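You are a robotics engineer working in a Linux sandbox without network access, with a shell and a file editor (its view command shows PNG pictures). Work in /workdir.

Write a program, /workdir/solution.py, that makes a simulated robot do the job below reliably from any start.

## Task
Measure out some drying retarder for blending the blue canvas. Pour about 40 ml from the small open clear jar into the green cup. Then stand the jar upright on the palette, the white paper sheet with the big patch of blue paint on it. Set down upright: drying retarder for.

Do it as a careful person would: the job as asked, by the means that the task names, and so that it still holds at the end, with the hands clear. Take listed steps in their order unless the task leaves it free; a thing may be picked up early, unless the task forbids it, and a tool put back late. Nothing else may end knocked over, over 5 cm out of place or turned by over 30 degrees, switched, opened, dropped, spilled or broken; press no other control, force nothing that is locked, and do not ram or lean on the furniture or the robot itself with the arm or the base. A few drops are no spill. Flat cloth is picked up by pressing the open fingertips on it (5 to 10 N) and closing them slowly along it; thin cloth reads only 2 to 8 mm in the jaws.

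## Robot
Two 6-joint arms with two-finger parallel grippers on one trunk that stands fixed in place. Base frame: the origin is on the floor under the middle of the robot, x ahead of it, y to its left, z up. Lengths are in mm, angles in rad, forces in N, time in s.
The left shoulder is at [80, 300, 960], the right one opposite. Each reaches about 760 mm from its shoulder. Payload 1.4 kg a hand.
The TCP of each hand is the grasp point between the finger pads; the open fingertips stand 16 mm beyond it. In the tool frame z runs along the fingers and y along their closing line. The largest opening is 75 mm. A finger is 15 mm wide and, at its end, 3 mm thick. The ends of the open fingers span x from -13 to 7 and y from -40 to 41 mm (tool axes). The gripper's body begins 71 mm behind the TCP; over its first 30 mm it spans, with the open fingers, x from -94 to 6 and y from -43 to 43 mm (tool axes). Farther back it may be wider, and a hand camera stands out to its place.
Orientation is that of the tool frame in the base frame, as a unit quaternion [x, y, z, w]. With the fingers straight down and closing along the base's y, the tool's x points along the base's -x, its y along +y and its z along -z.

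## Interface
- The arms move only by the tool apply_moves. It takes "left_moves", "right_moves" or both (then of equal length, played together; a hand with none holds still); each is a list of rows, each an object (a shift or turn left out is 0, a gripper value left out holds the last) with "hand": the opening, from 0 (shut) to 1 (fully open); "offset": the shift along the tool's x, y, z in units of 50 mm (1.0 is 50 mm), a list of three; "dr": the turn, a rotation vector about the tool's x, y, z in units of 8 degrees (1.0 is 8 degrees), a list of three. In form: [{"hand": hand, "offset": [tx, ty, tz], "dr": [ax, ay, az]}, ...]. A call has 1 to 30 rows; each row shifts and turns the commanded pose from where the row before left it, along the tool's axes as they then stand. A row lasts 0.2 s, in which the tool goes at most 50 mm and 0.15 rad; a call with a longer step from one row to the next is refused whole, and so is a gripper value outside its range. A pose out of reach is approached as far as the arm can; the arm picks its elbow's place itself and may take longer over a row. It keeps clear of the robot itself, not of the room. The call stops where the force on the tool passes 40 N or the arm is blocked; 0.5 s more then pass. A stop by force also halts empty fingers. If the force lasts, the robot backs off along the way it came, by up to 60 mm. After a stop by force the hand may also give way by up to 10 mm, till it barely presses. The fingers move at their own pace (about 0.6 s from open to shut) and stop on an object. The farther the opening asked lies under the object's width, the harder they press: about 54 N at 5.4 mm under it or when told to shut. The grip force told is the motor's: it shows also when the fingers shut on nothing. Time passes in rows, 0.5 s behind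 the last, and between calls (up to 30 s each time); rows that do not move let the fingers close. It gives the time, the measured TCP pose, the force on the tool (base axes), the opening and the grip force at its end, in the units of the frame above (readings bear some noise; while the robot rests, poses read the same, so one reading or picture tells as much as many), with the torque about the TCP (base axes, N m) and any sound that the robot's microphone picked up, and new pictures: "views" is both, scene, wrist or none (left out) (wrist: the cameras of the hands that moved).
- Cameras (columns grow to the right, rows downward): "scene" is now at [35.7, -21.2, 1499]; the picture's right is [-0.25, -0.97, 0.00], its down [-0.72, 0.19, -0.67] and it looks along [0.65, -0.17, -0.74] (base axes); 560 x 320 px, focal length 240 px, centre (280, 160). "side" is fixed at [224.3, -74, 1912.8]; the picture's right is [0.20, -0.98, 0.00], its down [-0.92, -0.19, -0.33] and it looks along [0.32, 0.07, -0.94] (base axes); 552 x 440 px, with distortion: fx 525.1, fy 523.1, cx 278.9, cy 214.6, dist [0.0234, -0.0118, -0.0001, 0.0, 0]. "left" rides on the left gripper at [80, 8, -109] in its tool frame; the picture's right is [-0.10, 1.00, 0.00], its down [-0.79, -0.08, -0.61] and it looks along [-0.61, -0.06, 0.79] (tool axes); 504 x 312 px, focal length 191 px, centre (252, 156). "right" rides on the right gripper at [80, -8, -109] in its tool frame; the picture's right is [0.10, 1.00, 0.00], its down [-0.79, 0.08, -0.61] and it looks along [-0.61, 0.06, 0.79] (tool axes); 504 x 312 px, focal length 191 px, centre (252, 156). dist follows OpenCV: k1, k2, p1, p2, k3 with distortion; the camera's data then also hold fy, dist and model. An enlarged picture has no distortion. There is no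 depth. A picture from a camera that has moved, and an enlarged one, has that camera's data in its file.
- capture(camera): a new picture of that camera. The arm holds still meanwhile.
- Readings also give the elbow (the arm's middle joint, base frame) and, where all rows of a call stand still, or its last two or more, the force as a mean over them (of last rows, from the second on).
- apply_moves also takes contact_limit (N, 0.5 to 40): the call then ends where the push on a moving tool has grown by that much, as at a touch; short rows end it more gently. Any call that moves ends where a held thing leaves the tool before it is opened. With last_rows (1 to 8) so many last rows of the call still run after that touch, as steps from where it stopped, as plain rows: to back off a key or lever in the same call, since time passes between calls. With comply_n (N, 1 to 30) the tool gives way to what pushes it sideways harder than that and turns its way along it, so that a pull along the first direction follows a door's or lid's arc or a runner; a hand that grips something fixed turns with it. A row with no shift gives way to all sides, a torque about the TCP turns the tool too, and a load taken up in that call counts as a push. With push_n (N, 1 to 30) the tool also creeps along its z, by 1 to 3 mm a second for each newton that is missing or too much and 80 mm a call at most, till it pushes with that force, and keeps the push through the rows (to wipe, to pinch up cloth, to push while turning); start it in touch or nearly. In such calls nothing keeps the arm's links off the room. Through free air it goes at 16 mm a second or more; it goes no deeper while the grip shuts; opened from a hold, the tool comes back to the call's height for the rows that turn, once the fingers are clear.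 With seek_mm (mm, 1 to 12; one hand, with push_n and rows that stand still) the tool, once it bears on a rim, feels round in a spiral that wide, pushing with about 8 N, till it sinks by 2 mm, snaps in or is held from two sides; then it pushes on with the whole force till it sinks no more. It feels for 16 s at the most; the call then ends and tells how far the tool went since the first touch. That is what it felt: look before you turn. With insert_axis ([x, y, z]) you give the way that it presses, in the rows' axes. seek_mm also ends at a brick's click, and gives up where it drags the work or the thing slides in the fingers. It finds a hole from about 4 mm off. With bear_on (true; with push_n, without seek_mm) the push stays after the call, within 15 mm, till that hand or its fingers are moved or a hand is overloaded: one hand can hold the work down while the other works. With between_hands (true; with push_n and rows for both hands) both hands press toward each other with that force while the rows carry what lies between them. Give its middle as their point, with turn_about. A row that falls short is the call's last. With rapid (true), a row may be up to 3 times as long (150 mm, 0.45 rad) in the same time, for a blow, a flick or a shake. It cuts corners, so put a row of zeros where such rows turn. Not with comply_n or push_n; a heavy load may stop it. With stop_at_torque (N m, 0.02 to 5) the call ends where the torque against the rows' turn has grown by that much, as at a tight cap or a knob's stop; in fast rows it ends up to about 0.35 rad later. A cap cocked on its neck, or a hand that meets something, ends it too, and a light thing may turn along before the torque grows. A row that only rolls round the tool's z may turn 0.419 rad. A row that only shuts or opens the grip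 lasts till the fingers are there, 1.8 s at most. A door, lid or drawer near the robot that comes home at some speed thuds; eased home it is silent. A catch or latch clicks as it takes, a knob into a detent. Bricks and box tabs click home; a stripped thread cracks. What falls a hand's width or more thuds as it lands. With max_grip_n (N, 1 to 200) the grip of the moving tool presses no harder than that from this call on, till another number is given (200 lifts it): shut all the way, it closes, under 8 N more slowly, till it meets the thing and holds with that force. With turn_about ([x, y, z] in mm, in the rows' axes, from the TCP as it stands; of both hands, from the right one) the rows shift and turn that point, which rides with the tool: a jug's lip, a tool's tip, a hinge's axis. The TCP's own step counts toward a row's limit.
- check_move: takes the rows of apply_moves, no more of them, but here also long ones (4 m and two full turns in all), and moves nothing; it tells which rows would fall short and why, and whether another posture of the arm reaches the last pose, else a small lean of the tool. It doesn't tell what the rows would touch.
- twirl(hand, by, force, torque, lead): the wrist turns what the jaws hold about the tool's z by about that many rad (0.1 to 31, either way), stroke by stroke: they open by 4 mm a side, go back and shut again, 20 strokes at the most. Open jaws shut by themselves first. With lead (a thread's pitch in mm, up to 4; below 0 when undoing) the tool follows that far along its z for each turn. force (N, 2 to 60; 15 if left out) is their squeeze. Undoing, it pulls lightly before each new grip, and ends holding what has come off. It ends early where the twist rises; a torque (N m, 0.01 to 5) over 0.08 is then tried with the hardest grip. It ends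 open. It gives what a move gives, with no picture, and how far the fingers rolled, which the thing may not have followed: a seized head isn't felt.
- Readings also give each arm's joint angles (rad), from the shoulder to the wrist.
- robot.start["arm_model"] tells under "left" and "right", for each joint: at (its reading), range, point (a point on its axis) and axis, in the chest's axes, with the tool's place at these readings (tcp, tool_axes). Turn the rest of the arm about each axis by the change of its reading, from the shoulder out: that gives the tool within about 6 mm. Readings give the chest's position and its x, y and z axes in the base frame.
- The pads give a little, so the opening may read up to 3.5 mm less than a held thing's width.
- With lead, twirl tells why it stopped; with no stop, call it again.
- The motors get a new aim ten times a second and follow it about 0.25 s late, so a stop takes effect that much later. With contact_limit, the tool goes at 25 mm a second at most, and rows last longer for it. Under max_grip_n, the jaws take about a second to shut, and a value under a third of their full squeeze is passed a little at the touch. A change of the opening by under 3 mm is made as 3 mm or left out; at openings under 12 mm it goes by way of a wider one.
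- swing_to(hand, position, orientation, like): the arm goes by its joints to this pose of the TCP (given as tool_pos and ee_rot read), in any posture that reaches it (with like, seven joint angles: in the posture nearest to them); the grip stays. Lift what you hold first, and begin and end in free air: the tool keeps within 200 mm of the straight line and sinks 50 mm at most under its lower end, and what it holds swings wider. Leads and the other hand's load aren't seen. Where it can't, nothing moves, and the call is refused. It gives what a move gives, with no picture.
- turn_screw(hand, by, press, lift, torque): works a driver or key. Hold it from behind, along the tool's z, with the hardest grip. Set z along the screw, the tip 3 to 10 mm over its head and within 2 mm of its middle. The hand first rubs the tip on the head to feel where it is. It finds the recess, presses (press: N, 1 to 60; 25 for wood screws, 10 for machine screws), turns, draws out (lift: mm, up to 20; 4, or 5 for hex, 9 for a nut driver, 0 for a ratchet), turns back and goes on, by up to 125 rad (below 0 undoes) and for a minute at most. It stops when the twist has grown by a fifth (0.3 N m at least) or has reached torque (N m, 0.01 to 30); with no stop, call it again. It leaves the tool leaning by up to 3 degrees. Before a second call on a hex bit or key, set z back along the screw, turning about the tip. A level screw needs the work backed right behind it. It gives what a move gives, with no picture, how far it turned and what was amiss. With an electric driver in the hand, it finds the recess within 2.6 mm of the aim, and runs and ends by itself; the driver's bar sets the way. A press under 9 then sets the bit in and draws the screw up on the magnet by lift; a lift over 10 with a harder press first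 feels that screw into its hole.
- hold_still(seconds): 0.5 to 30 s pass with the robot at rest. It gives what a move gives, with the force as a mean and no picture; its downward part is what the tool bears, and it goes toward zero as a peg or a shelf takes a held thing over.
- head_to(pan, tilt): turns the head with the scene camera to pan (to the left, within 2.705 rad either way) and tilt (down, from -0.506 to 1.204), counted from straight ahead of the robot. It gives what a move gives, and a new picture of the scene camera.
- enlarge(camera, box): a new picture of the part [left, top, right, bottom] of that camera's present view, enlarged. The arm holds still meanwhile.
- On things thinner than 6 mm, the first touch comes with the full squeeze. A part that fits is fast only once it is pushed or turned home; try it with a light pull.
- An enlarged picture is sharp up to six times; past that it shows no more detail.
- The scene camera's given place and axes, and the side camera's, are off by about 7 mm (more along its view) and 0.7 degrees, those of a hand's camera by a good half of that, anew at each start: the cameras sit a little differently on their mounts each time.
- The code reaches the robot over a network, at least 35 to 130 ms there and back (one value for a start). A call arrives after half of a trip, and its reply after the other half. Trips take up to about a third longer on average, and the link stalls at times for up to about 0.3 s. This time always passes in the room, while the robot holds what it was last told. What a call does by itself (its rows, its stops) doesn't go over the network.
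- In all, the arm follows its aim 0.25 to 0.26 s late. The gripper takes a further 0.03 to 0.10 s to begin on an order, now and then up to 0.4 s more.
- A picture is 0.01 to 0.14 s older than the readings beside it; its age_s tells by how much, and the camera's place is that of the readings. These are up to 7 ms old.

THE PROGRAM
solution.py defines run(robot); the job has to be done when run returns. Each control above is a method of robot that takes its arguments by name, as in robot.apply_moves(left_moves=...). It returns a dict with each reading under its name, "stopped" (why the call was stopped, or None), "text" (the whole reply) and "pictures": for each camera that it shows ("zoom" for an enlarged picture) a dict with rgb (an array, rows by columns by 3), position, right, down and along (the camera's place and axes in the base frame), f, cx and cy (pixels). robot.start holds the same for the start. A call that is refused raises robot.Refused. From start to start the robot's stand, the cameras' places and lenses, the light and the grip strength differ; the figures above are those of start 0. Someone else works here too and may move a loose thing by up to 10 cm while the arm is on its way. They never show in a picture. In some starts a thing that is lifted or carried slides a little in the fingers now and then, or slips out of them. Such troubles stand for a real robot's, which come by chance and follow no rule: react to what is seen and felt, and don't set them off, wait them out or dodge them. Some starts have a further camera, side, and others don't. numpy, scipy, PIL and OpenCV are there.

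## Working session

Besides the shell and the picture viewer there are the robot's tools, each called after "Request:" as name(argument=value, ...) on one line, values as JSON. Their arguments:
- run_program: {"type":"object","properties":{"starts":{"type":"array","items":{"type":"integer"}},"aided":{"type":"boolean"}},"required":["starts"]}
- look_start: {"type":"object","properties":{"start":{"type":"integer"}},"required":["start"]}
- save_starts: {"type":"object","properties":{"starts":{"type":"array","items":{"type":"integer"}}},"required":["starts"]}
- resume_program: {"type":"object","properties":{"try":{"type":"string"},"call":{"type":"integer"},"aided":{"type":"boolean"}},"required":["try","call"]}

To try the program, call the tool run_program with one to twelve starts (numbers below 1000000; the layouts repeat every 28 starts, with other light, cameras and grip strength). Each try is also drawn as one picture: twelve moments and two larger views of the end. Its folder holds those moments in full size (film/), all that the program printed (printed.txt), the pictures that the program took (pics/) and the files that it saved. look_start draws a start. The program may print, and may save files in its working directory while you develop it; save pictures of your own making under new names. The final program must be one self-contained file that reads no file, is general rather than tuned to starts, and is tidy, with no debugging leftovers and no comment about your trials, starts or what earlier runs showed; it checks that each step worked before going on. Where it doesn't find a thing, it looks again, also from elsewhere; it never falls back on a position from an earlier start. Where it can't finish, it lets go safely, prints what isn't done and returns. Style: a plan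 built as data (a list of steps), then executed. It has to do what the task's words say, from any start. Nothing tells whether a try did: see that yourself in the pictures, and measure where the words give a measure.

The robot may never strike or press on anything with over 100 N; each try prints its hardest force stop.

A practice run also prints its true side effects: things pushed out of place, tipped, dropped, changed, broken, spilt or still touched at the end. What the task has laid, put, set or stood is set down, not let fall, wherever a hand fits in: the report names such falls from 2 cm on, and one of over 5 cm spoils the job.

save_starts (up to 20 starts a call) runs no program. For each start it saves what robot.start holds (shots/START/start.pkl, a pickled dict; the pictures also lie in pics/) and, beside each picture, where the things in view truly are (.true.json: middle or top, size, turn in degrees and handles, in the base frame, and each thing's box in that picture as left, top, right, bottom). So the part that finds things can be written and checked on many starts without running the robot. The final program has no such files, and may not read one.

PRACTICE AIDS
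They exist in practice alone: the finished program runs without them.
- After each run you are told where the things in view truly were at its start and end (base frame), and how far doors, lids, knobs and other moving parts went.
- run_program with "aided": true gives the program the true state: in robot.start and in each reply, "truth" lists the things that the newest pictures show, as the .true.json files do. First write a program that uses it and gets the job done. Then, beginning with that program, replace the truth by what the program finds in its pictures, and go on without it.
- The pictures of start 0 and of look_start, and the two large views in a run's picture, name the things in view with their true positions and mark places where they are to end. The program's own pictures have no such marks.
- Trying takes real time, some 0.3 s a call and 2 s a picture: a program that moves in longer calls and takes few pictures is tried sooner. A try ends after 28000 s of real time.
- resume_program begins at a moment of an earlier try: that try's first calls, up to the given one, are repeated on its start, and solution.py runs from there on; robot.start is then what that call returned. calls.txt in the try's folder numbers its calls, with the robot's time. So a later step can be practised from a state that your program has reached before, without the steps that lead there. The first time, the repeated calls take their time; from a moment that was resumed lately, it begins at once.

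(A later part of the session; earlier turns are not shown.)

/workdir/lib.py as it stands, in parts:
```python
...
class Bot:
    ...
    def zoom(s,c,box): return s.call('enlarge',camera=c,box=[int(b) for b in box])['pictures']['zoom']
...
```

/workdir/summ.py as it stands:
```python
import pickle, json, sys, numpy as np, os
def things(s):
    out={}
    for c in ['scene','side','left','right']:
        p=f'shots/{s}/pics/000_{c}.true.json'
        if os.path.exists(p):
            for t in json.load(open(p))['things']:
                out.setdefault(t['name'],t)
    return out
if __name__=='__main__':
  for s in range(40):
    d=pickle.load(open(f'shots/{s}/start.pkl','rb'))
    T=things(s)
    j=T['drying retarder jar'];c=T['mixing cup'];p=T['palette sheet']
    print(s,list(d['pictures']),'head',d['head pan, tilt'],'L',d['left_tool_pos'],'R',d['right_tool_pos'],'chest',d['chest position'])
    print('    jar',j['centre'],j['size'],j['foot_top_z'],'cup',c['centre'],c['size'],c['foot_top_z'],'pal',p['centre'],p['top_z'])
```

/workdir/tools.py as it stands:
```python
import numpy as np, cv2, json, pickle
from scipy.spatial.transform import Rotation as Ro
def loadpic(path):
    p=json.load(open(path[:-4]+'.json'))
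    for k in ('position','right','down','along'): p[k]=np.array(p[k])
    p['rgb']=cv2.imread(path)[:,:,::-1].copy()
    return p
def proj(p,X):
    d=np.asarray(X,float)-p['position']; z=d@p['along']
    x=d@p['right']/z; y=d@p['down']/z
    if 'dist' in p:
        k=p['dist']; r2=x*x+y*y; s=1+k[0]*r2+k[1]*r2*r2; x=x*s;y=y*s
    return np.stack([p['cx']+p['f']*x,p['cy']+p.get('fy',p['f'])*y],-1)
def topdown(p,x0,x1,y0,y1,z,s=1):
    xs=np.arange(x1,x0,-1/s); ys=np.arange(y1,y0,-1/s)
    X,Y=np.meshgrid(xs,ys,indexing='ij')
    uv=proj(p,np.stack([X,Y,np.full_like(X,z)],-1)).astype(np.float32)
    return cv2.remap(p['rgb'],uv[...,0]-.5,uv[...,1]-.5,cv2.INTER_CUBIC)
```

View /workdir/view/a.png

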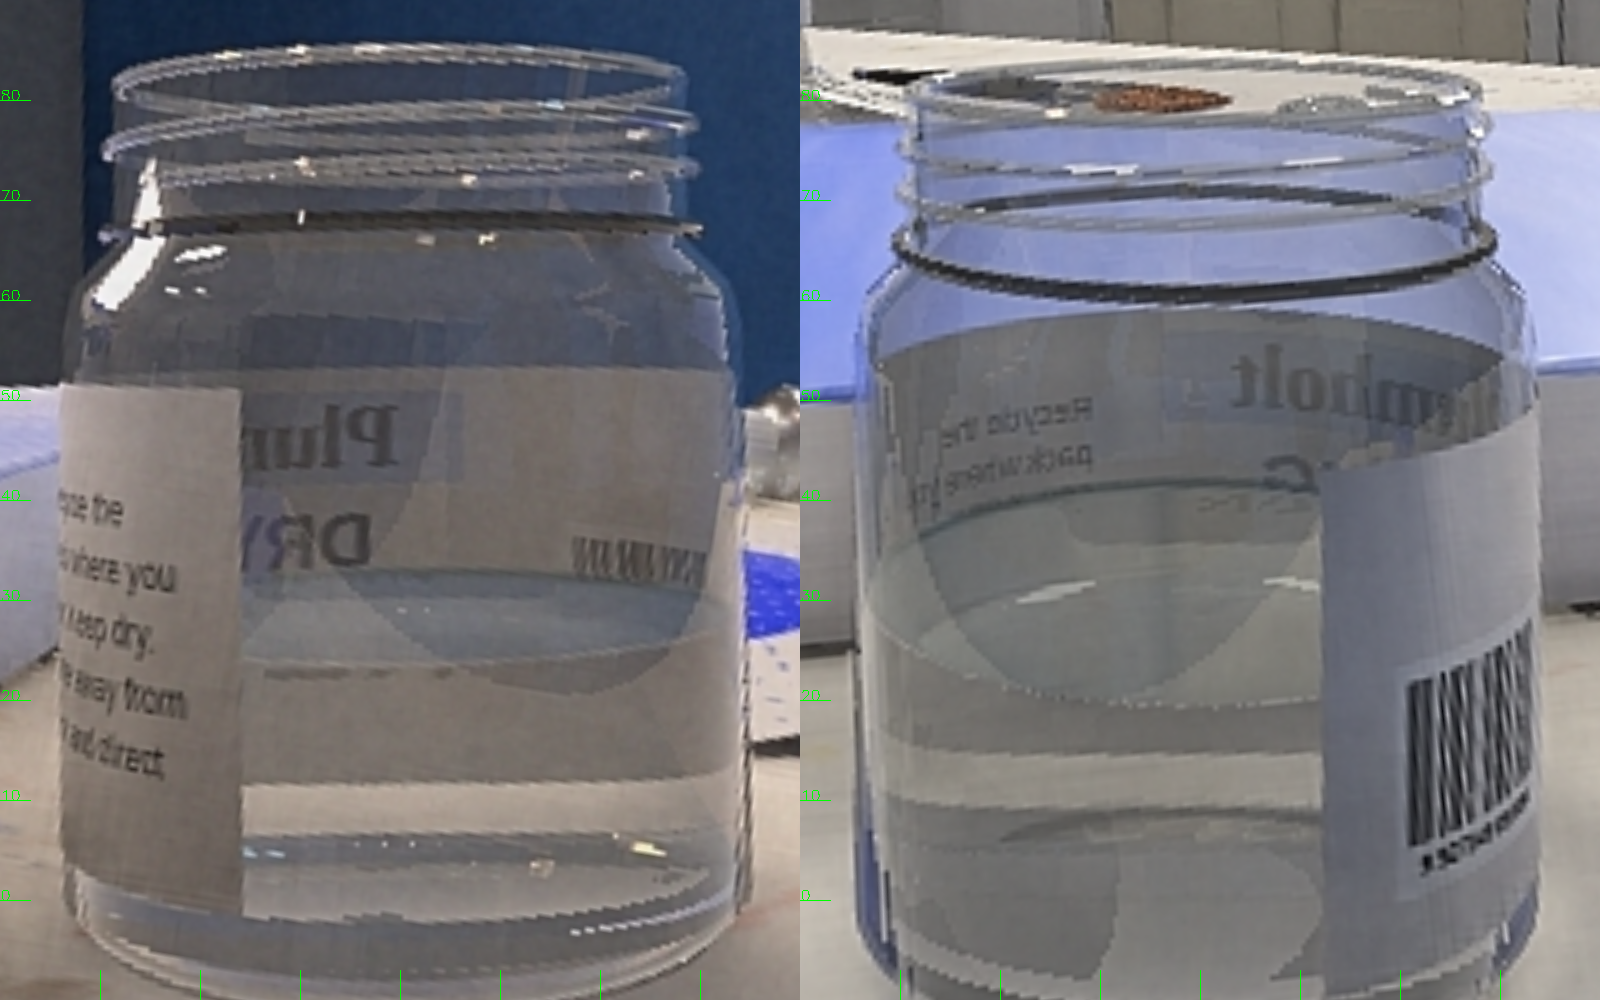

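```bash
cd /workdir; cat > t3.py <<'E'
from vis import *
import pickle
np.set_printoptions(precision=2,suppress=True,linewidth=160)
out=[]
for h in ('left','right'):
    acc=[];tips=[]
    for s in range(40):
        d=pickle.load(open(f'shots/{s}/start.pkl','rb')); p=d['pictures'][h]
        R=Ro.from_quat(d[h+'_ee_rot']).as_matrix()
        if s<4: print(h,p['f'],p['cx'],p['cy'],R.T@(p['position']-d[h+'_tool_pos']),R.T@p['along'],d[h+'_opening'])
        g=cv2.GaussianBlur(p['rgb'].astype(np.float32).mean(2),(0,0),.7); acc.append(g)
        t=[]
        for x0,x1 in((175,230),(275,330)):
            w=g[110:175,x0:x1]; m=w<(np.percentile(w,5)+np.median(w[:15]))/2
            n,lab,st,_=cv2.connectedComponentsWithStats(m.astype(np.uint8)); k=1+st[1:,4].argmax(); ys,xs=np.nonzero(lab==k); t+=[xs[ys<=ys.min()+1].mean()+x0,ys.min()+110]
        tips.append(t)
    tips=np.array(tips); print(h,np.median(tips,0),tips.std(0),'mid',((tips[:,0]+tips[:,2])/2).round(1),'w',(tips[:,2]-tips[:,0]).round(0))
    out.append(cv2.resize(np.median(acc,0)[110:270,110:400],None,fx=3,fy=3,interpolation=cv2.INTER_CUBIC))
cv2.imwrite('view/a.png',np.hstack(out)*1.4)
E
python3 t3.py
```

```text
left 191.2 252.0 156.0 [  79.88    7.52 -110.12] [-0.61 -0.06  0.79] 74.9
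left 191.2 252.0 156.0 [  80.32    7.86 -109.69] [-0.61 -0.06  0.79] 74.9
left 191.2 252.0 156.0 [  80.02    7.84 -109.86] [-0.61 -0.06  0.79] 75.0
left 191.2 252.0 156.0 [  79.79    7.79 -109.37] [-0.61 -0.06  0.79] 75.0
left [199.11 137.5  303.69 128.5 ] [4.04 3.44 3.51 3.69] mid [246.3 245.5 250.4 255.  249.9 251.5 251.3 252.9 250.3 247.8 254.  252.6 256.1 249.5 248.5 249.5 255.6 251.5 254.4 255.4 251.  246.8 251.5 256.9 249.  256.1
 247.5 256.8 250.8 256.2 251.5 251.5 251.  257.4 258.  249.2 252.  247.8 245.4 256.3] w [110. 103. 102. 100. 105. 102. 105. 104. 104. 110. 101. 107. 100. 108. 103. 103. 100. 106. 101. 104. 103. 107. 105. 106. 100. 104. 103. 105. 104. 102. 105.
 107. 101. 110.  97. 106. 108. 105. 101. 108.]
right 191.2 252.0 156.0 [  79.39   -7.56 -110.13] [-0.61  0.06  0.79] 74.9
right 191.2 252.0 156.0 [  79.58   -8.5  -109.95] [-0.61  0.06  0.79] 74.9
right 191.2 252.0 156.0 [  80.87   -7.56 -109.7 ] [-0.61  0.06  0.79] 75.0
right 191.2 252.0 156.0 [  80.46   -6.78 -109.64] [-0.61  0.06  0.79] 75.0
right [199.61 129.   304.69 138.  ] [3.06 3.34 3.33 3.1 ] mid [249.1 254.6 250.  248.2 246.9 247.9 248.8 250.7 256.  250.9 253.4 249.9 253.6 254.8 248.4 254.6 248.4 251.8 255.4 250.6 251.8 251.7 254.6 246.4 252.9 253.2
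 252.2 254.  256.  249.6 255.2 253.2 252.4 247.8 254.  249.  254.3 254.9 255.1 253.6] w [ 99. 111. 107. 108. 104. 104. 112. 108. 113. 107. 104. 109. 104. 106. 104. 106. 109. 104. 108. 106.  99. 106. 110. 107. 103. 109. 110. 105. 104. 106. 105.
 104. 103. 103. 103. 102. 100. 103. 108. 106.][ WARN:0@0.776] global loadsave.cpp:1063 imwrite_ Unsupported depth image for selected encoder is fallbacked to CV_8U.
```

View /workdir/view/a.png

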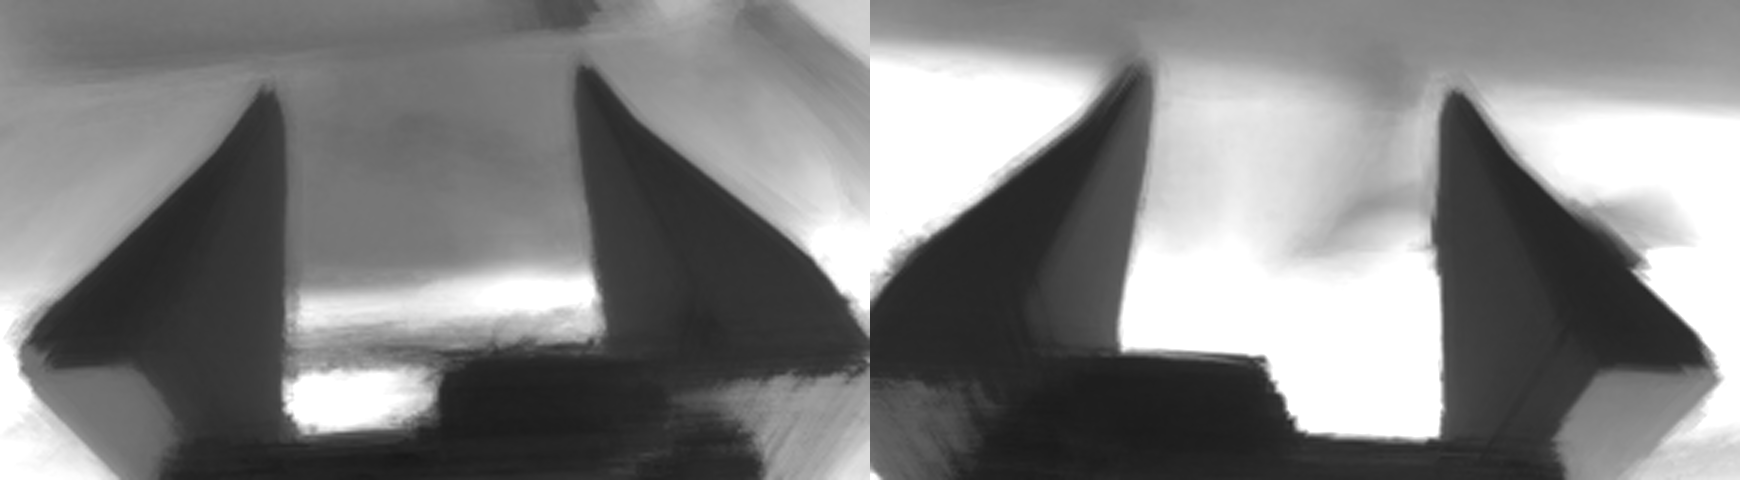

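```bash
cd /workdir; cat > vis.py <<'E'
import numpy as np, cv2, math
from scipy.spatial.transform import Rotation as Ro
from tools import loadpic
UP=np.array([0,0,1.])
def unit(v): return v/np.linalg.norm(v,axis=-1,keepdims=True)
def project(pic,X):
    d=np.asarray(X,float)-pic['position']; z=np.maximum(d@pic['along'],1)
    return np.stack([pic['cx']+pic['f']*(d@pic['right'])/z,pic['cy']+pic['f']*(d@pic['down'])/z],-1)
def sample(img,uv):
    flat=(uv-.5).reshape(-1,uv.shape[-2],2).astype(np.float32)
    out=[cv2.remap(img,flat[i:i+30000],None,cv2.INTER_LINEAR) for i in range(0,len(flat),30000)]
    return np.concatenate(out).reshape(uv.shape[:-1]+img.shape[2:])
def blur(img,s): return cv2.GaussianBlur(img,(0,0),max(s,.5))
def px_per_mm(pic,X): return pic['f']/((X-pic['position'])@pic['along'])
def edge_field(img,scale):
    """channels: cos and sin of twice the edge direction, and thin dark lines"""
    g=blur(img,.7)
    gx,gy=cv2.Scharr(g,-1,1,0)/32,cv2.Scharr(g,-1,0,1)/32
    xx,yy,xy=(gx*gx).sum(2),(gy*gy).sum(2),(gx*gy).sum(2)
    e=xx+yy; k=max(8*np.median(e),2e-4)
    n=2*int(1.3*scale+.5)+1
    dark=cv2.morphologyEx(g.mean(2),cv2.MORPH_BLACKHAT,np.ones((n,n),np.uint8))
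    f=np.dstack([(xx-yy)/(e+k),2*xy/(e+k),2*dark/(dark+.25)])
    return f-.8*blur(f,5*scale)
def logrgb(pic): return np.log(pic['rgb'].astype(np.float32)+30)
# rings: r, z, from, to (deg from the side facing the camera), edge weight, dark weight
JAR=dict(rings=[(28,81.3,-180,180,1,0),(29.3,66.3,-100,100,.7,1),(29.3,66.3,100,260,.3,.3),(31.5,.7,-80,80,.5,0),(33.5,52.5,110,250,.7,0)],
         sides=[((33.5,6),(33.5,56),1.5),((33,58),(29,64.5),1),((28,68),(28,80),.7)])
def outline(shape,eye,base,axis):
    to=eye-base; h=(to*axis).sum(-1,keepdims=True); e1=to-h*axis; dist=np.linalg.norm(e1,axis=-1,keepdims=True); e1=e1/dist; e2=np.cross(axis,e1)
    P=[];T=[];W=[]; o=np.ones((len(base),1))
    for r,z,a0,a1,we,wd in shape['rings']:
        a=np.radians(np.arange(a0+4,a1,8))
        P.append(np.stack([r*np.cos(a)*o,r*np.sin(a)*o,z+0*a*o],-1)); T.append(np.stack([-np.sin(a)*o,np.cos(a)*o,0*a*o],-1)); W+=[(we,wd)]*len(a)
    for (r0,z0),(r1,z1),we in shape['sides']:
        t=np.linspace(0,1,max(3,int((z1-z0)/3))); r=r0+t*(r1-r0); z=z0+t*(z1-z0); k=(r1-r0)/(z1-z0)
        c=np.clip((r+k*(h-z))/dist,-.95,.95)
        for s in (1,-1):
            sn=s*np.sqrt(1-c*c)
            P.append(np.stack([r*c,r*sn,z+0*c],-1)); T.append(np.stack([k*c,k*sn,1+0*c],-1)); W+=[(we,0)]*len(t)
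    F=np.stack([e1,e2,axis],1); W=np.array(W)
    return base[:,None]+np.concatenate(P,1)@F,np.concatenate(T,1)@F,W/W.sum()
def axes(v): return unit(np.c_[v[:,3:5]/57.3,np.ones(len(v))])
def template(pic,shape,v):
    P,T,W=outline(shape,pic['position'],v[:,:3],axes(v))
    uv=project(pic,P); t=unit(project(pic,P+.1*T)-uv)
    return uv,np.stack([W[:,0]*(t[...,1]**2-t[...,0]**2),-2*W[:,0]*t[...,0]*t[...,1],W[:,1]+0*t[...,0]],-1)
def fit_score(pic,field,shape,v):
    uv,w=template(pic,shape,v)
    return (sample(field,uv)*w).sum((1,2))
def steps(pic,c,mid=50):
    a=unit(c+mid*UP-pic['position']); l=unit(np.cross(UP,a)); u=np.cross(a,l)
    S=np.zeros((5,5)); S[0,:3]=a; S[1,:3]=l; S[2,:3]=u
    S[3]=np.r_[-mid/57.3,0,0,1,0]; S[4]=np.r_[0,-mid/57.3,0,0,1]
    return S
def refine(score,v,spread,fields,n=150,keep=8):
    rng=np.random.default_rng(0); best=v[None]
    for b,field in fields:
        for it in range(3):
            v=np.r_[best,best[rng.integers(0,len(best),n)]+b*rng.normal(size=(n,len(spread)))@spread]
            s=score(field,v); best=v[np.argsort(-s)[:keep]]
    return s.max(),best[0]
def fit(pic,img,shape,guess,shift,depth,lean,tries=6):
    scale=px_per_mm(pic,guess[:3]+40*UP); raw=edge_field(img,scale); S=steps(pic,guess[:3])
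    dist=np.linalg.norm(guess[:3]+40*UP-pic['position'])
    ds=np.linspace(-depth,depth,2*math.ceil(depth/(.035*dist))+1); ls=np.linspace(-lean,lean,2*math.ceil(lean/3)+1)
    grid=np.array([(d,0,0,a,b) for d in ds for a in ls for b in ls]); V=guess+grid@S
    uv,w=template(pic,shape,V)
    o=np.arange(-shift,shift+1,1.2); du=np.stack(np.meshgrid(o,o),-1).reshape(-1,1,2)
    field=blur(raw,.9*scale); cand=[]
    axes2=np.array([pic['right'],pic['down']])
    for k,v in enumerate(V):
        s=(sample(field,uv[k]+du*scale)*w[k]).sum((1,2)); i=s.argmax()
        cand.append((s[i],v+np.r_[du[i,0]@axes2*scale/px_per_mm(pic,v[:3]+40*UP),0,0]))
    cand.sort(key=lambda c:-c[0]); seeds=[]
    for s,v in cand:
        if all(np.linalg.norm((v-u)*[.5,.5,1,.5,.5])>3 for u in seeds): seeds.append(v)
    fields=[(b,blur(raw,b*scale)) for b in (.9,.6,.35,.2)]
    spread=S*np.array([dist/70,.7,.7,1.2*(lean>0),1.2*(lean>0)])[:,None]
    return max((refine(lambda f,v:fit_score(pic,f,shape,v),v,spread,fields) for v in seeds[:tries]),key=lambda c:c[0])
def draw(pic,shape,v,col=(0,0,255),k=2,im=None):
    if im is None: im=cv2.resize(pic['rgb'][:,:,::-1],None,fx=k,fy=k,interpolation=cv2.INTER_CUBIC)
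    for u in template(pic,shape,v[None])[0][0]: cv2.circle(im,(int(u[0]*k),int(u[1]*k)),1,col,-1)
    return im
E
cat > t1.py <<'E'
from vis import *
import glob,time,pickle
from summ import things
np.set_printoptions(precision=1,suppress=True,linewidth=160)
rows=[];fits=[]
for s in (0,2,3,4,5,6,7,8):
    z=sorted(glob.glob(f'runs/010_start{s}/pics/*zoom.png')); J=np.array(things(s)['drying retarder jar']['centre'])-[0,0,41]
    row=[]
    for i in (1,2,3):
        p=loadpic(z[i]); t=time.time()
        sc,v=fit(p,logrgb(p),JAR,np.r_[J,0,0],*((25,20,0) if i==1 else (32,18,6)))
        print(s,i,v-np.r_[J,0,0],round(sc,3),round(time.time()-t,1),end=' | ' if i<3 else '\n'); fits.append((z[i],v))
        im=draw(p,JAR,v,k=1); row.append(im[4:316,150:410] if i==1 else im[::-1,::-1][:,110:394])
    rows.append(np.hstack(row))
pickle.dump(fits,open('fits.pkl','wb'))
cv2.imwrite('view/a.png',np.vstack([np.hstack(rows[i:i+2]) for i in range(0,8,2)]))
E
python3 t1.py
```

```text
0 1 [ 2.7 -0.5  7.7  0.   0. ] 0.523 0.1 | 0 2 [-4.1 -6.6 10.2  1.5  2.6] 0.41 1.9 | 0 3 [10.3 12.9 20.9 -3.7 -6.2] 0.552 1.9
2 1 [ 2.7 -5.6  6.4  0.   0. ] 0.474 0.1 | 2 2 [-3.9 -8.   9.9  2.9  4.7] 0.45 2.1 | 2 3 [-2.7  3.   5.3 -0.9 -0.6] 0.537 2.0
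3 1 [-6.6  3.8 -4.8  0.   0. ] 0.473 0.1 | 3 2 [  2.3 -12.5  21.7  -2.8   2.8] 0.429 1.9 | 3 3 [ -3.9  -7.8 -10.8   5.2   0.4] 0.578 2.0
4 1 [-5.1 16.2 -4.1  0.   0. ] 0.488 0.1 | 4 2 [ 1.4 -3.   1.8 -1.9 -1.6] 0.472 2.0 | 4 3 [ 5.4 -5.3 -2.2  0.9 -0.1] 0.575 2.1
5 1 [-3.7  9.4 -7.5  0.   0. ] 0.451 0.1 | 5 2 [ 2.4 -9.2 11.7  3.   6.8] 0.488 2.1 | 5 3 [ 1.7  7.7 14.3 -3.3 -3.6] 0.557 2.2
6 1 [-2.1 -3.6  1.7  0.   0. ] 0.467 0.2 | 6 2 [-1.3 -6.8 12.7 -0.   1.5] 0.471 2.1 | 6 3 [-5.7  1.9 14.1 -2.9 -1.7] 0.553 1.9
7 1 [-3.4 -7.2  2.1  0.   0. ] 0.462 0.1 | 7 2 [-0.9 -2.8  3.4  0.3  1.7] 0.507 1.9 | 7 3 [-4.7 -6.6 -6.2  0.3  1.1] 0.513 2.0
8 1 [  2.    2.8 -12.3   0.    0. ] 0.472 0.1 | 8 2 [-1.3  1.4 -5.1  2.1 -0.3] 0.471 2.1 | 8 3 [-9.6 -8.8 -0.5  2.6 -1. ] 0.505 1.7
```

View /workdir/view/a.png

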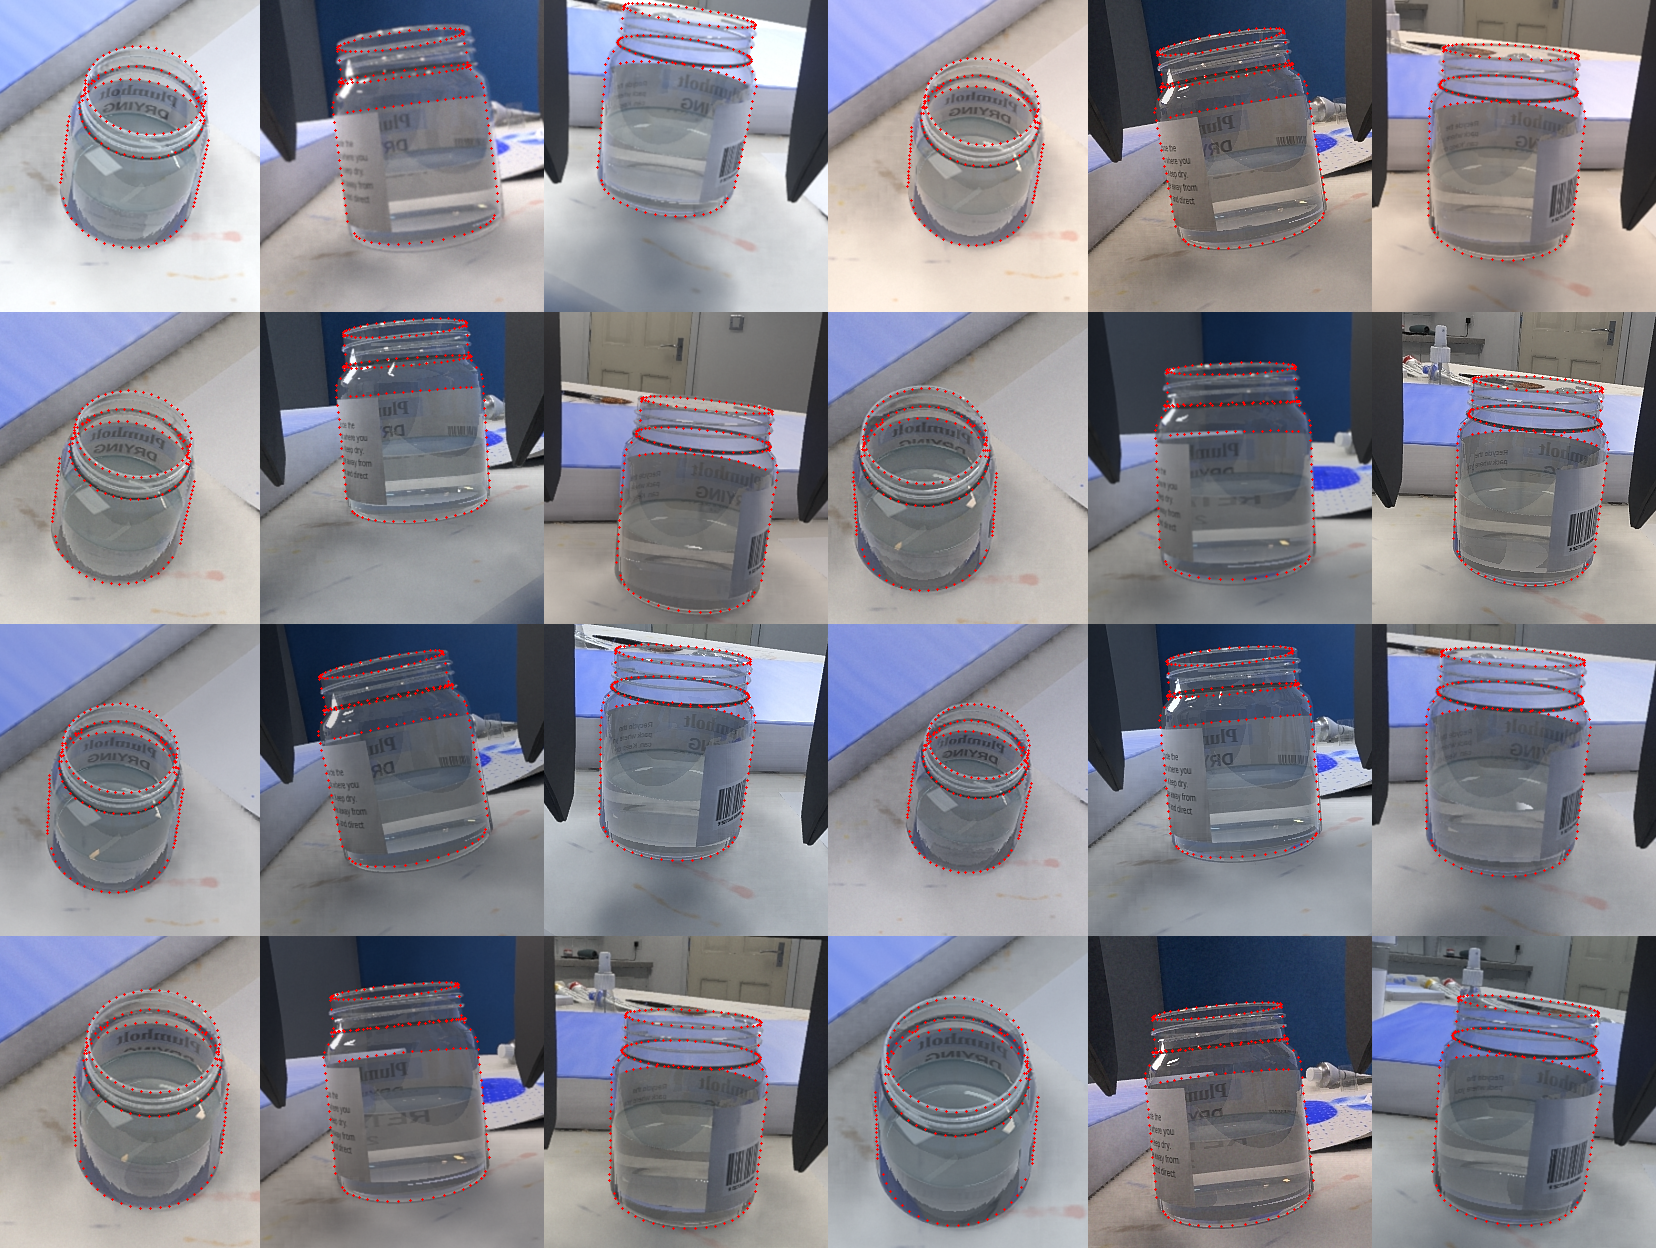

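```bash
cd /workdir; ls; ls runs; cat lib.py; cat exp.py
```

```text
exp.py
fits.pkl
kin.py
last.sh
lib.py
mont.py
pics
runs
shots
solution.py
start0
summ.py
t1.py
t2.py
t3.py
tools.py
view
vis.py
003_start1
004_start1
005_start1
006_start1
007_start1
008_start1
009_start1
010_start0
010_start2
010_start3
010_start4
010_start5
010_start6
010_start7
010_start8
import numpy as np, pickle, math
from scipy.spatial.transform import Rotation as Ro
np.set_printoptions(precision=2,suppress=True,linewidth=160)
D=np.radians
def rot(axis,a): return Ro.from_rotvec(np.asarray(axis,float)*a).as_matrix()
def hand(head,alpha):
    return rot([0,0,1],head)@rot([0,1,0],-alpha)@np.diag([-1.,1,-1])
def proj(p,X):
    d=np.asarray(X,float)-p['position']; z=d@p['along']
    return np.stack([p['cx']+p['f']*(d@p['right'])/z,p['cy']+p['f']*(d@p['down'])/z],-1)
def lookat(h,cam,target):
    pass
class Bot:
    def __init__(s,robot):
        s.robot=robot; s.r=robot.start; s.log=[]; s.T={}; s.note(s.r,'start')
    def note(s,r,tag):
        s.r={**s.r,**r}
        for t in r.get('truth') or []: s.T[t['name']]=t
        s.log.append((tag,{k:v for k,v in r.items() if k!='pictures'}))
        return r
    def call(s,name,tag='',**k):
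        r=s.note(getattr(s.robot,name)(**k),tag or name)
        if r['stopped']: print('STOP',r['stopped'])
        for l in r['text'].split('\n'):
            if not l.startswith(('left_','right_','chest','head pan','time','left joints','right joints')) and name not in('enlarge','capture'): print('   |',l)
        return r
    def pose(s,h): return np.array(s.r[h+'_tool_pos']),Ro.from_quat(s.r[h+'_ee_rot']).as_matrix()
    def rows(s,h,poses):
        p,R=s.pose(h); out=[]
        for q,Q in poses:
            out.append({'offset':(R.T@(q-p)/50).tolist(),'dr':(Ro.from_matrix(R.T@Q).as_rotvec()/D(8)).tolist()}); p,R=q,Q
        return out
    def line(s,h,pos,R,v=30,w=.1):
        p0,R0=s.pose(h); pos=np.asarray(pos,float); rv=Ro.from_matrix(R@R0.T).as_rotvec()
        n=max(1,math.ceil(1.5*max(np.linalg.norm(pos-p0)/v,np.linalg.norm(rv)/w)))
        u=np.arange(1,n+1)/n; u=u*u*(3-2*u)
        return [(p0+t*(pos-p0),rot(rv,t)@R0) for t in u]
    def play(s,h,poses,tag='',**k):
        rows=s.rows(h,poses)
        for i in range(0,len(rows),30):
            r=s.call('apply_moves',tag,**{h+'_moves':rows[i:i+30]},**k)
            if r['stopped']: break
        p,R=s.pose(h)
        if tag: print(tag,'t',r['time'],'pos',p,'err',p-poses[-1][0],np.degrees(Ro.from_matrix(R@poses[-1][1].T).as_rotvec()),'F',r[h+'_contact_force'],'open',r[h+'_opening'])
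        return r
    def move(s,h,pos,R,tag='',v=30,w=.1,**k): return s.play(h,s.line(h,pos,R,v,w),tag,**k)
    def grip(s,h,o,**k):
        r=s.call('apply_moves',**{h+'_moves':[{'hand':o}]},**k); print('grip',r[h+'_opening'],r[h+'_gripper_force']); return r
    def cap(s,c): return s.call('capture',camera=c)['pictures'][c]
    def zoom(s,c,box): return s.call('enlarge',camera=c,box=[int(b) for b in box])['pictures']['zoom']
    def save(s): pickle.dump(s.log,open('log.pkl','wb'))
    def aim(s,h,cam,target):
        d=np.asarray(target,float)-cam
        R=hand(math.atan2(d[1],d[0]),math.atan2(math.hypot(d[0],d[1]),-d[2])-D(37.7))
        return cam-R@[80,8 if h=='left' else -8,-109],R
def run(robot):
    b=Bot(robot)
    def park(h):
        s=1 if h=='left' else -1
        b.move(h,[340,s*450,1050],hand(D(s*28),D(55)),v=45,w=.14)
    for h in ('left','right'):
        p,R=b.pose(h); b.move(h,p+[0,0,100],R,v=45); park(h)
    s=b.call('head_to',pan=0,tilt=.85)['pictures']['scene']
    def J(): return np.array(b.T['drying retarder jar']['centre'])
    def zs(X,w): 
        u=proj(s,X); b.zoom('scene',[u[0]-w,u[1]-w*4/7,u[0]+w,u[1]+w*4/7])
    zs([520,-50,890],126); zs(J(),42)
    for h,al in (('left',52),('right',35)):
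        y=300 if h=='left' else -300
        j=J(); hd=math.atan2(j[1]-y,j[0]-60); f=np.array([math.cos(hd),math.sin(hd),0]); R=hand(hd,D(al)); G=np.r_[j[:2],905]
        b.move(h,G-70*f+[0,0,110],R,v=45,w=.14)
        b.move(h,G-70*f+[0,0,10],R)
        p=b.cap(h); 
        if np.linalg.norm(J()-j)>3: print('JAR MOVED',j,J(),h)
        u=proj(p,j); b.zoom(h,[u[0]-105,max(0,u[1]-65),u[0]+105,max(0,u[1]-65)+130])
        b.move(h,G-70*f+[0,0,110],R); park(h)
    b.save()
```

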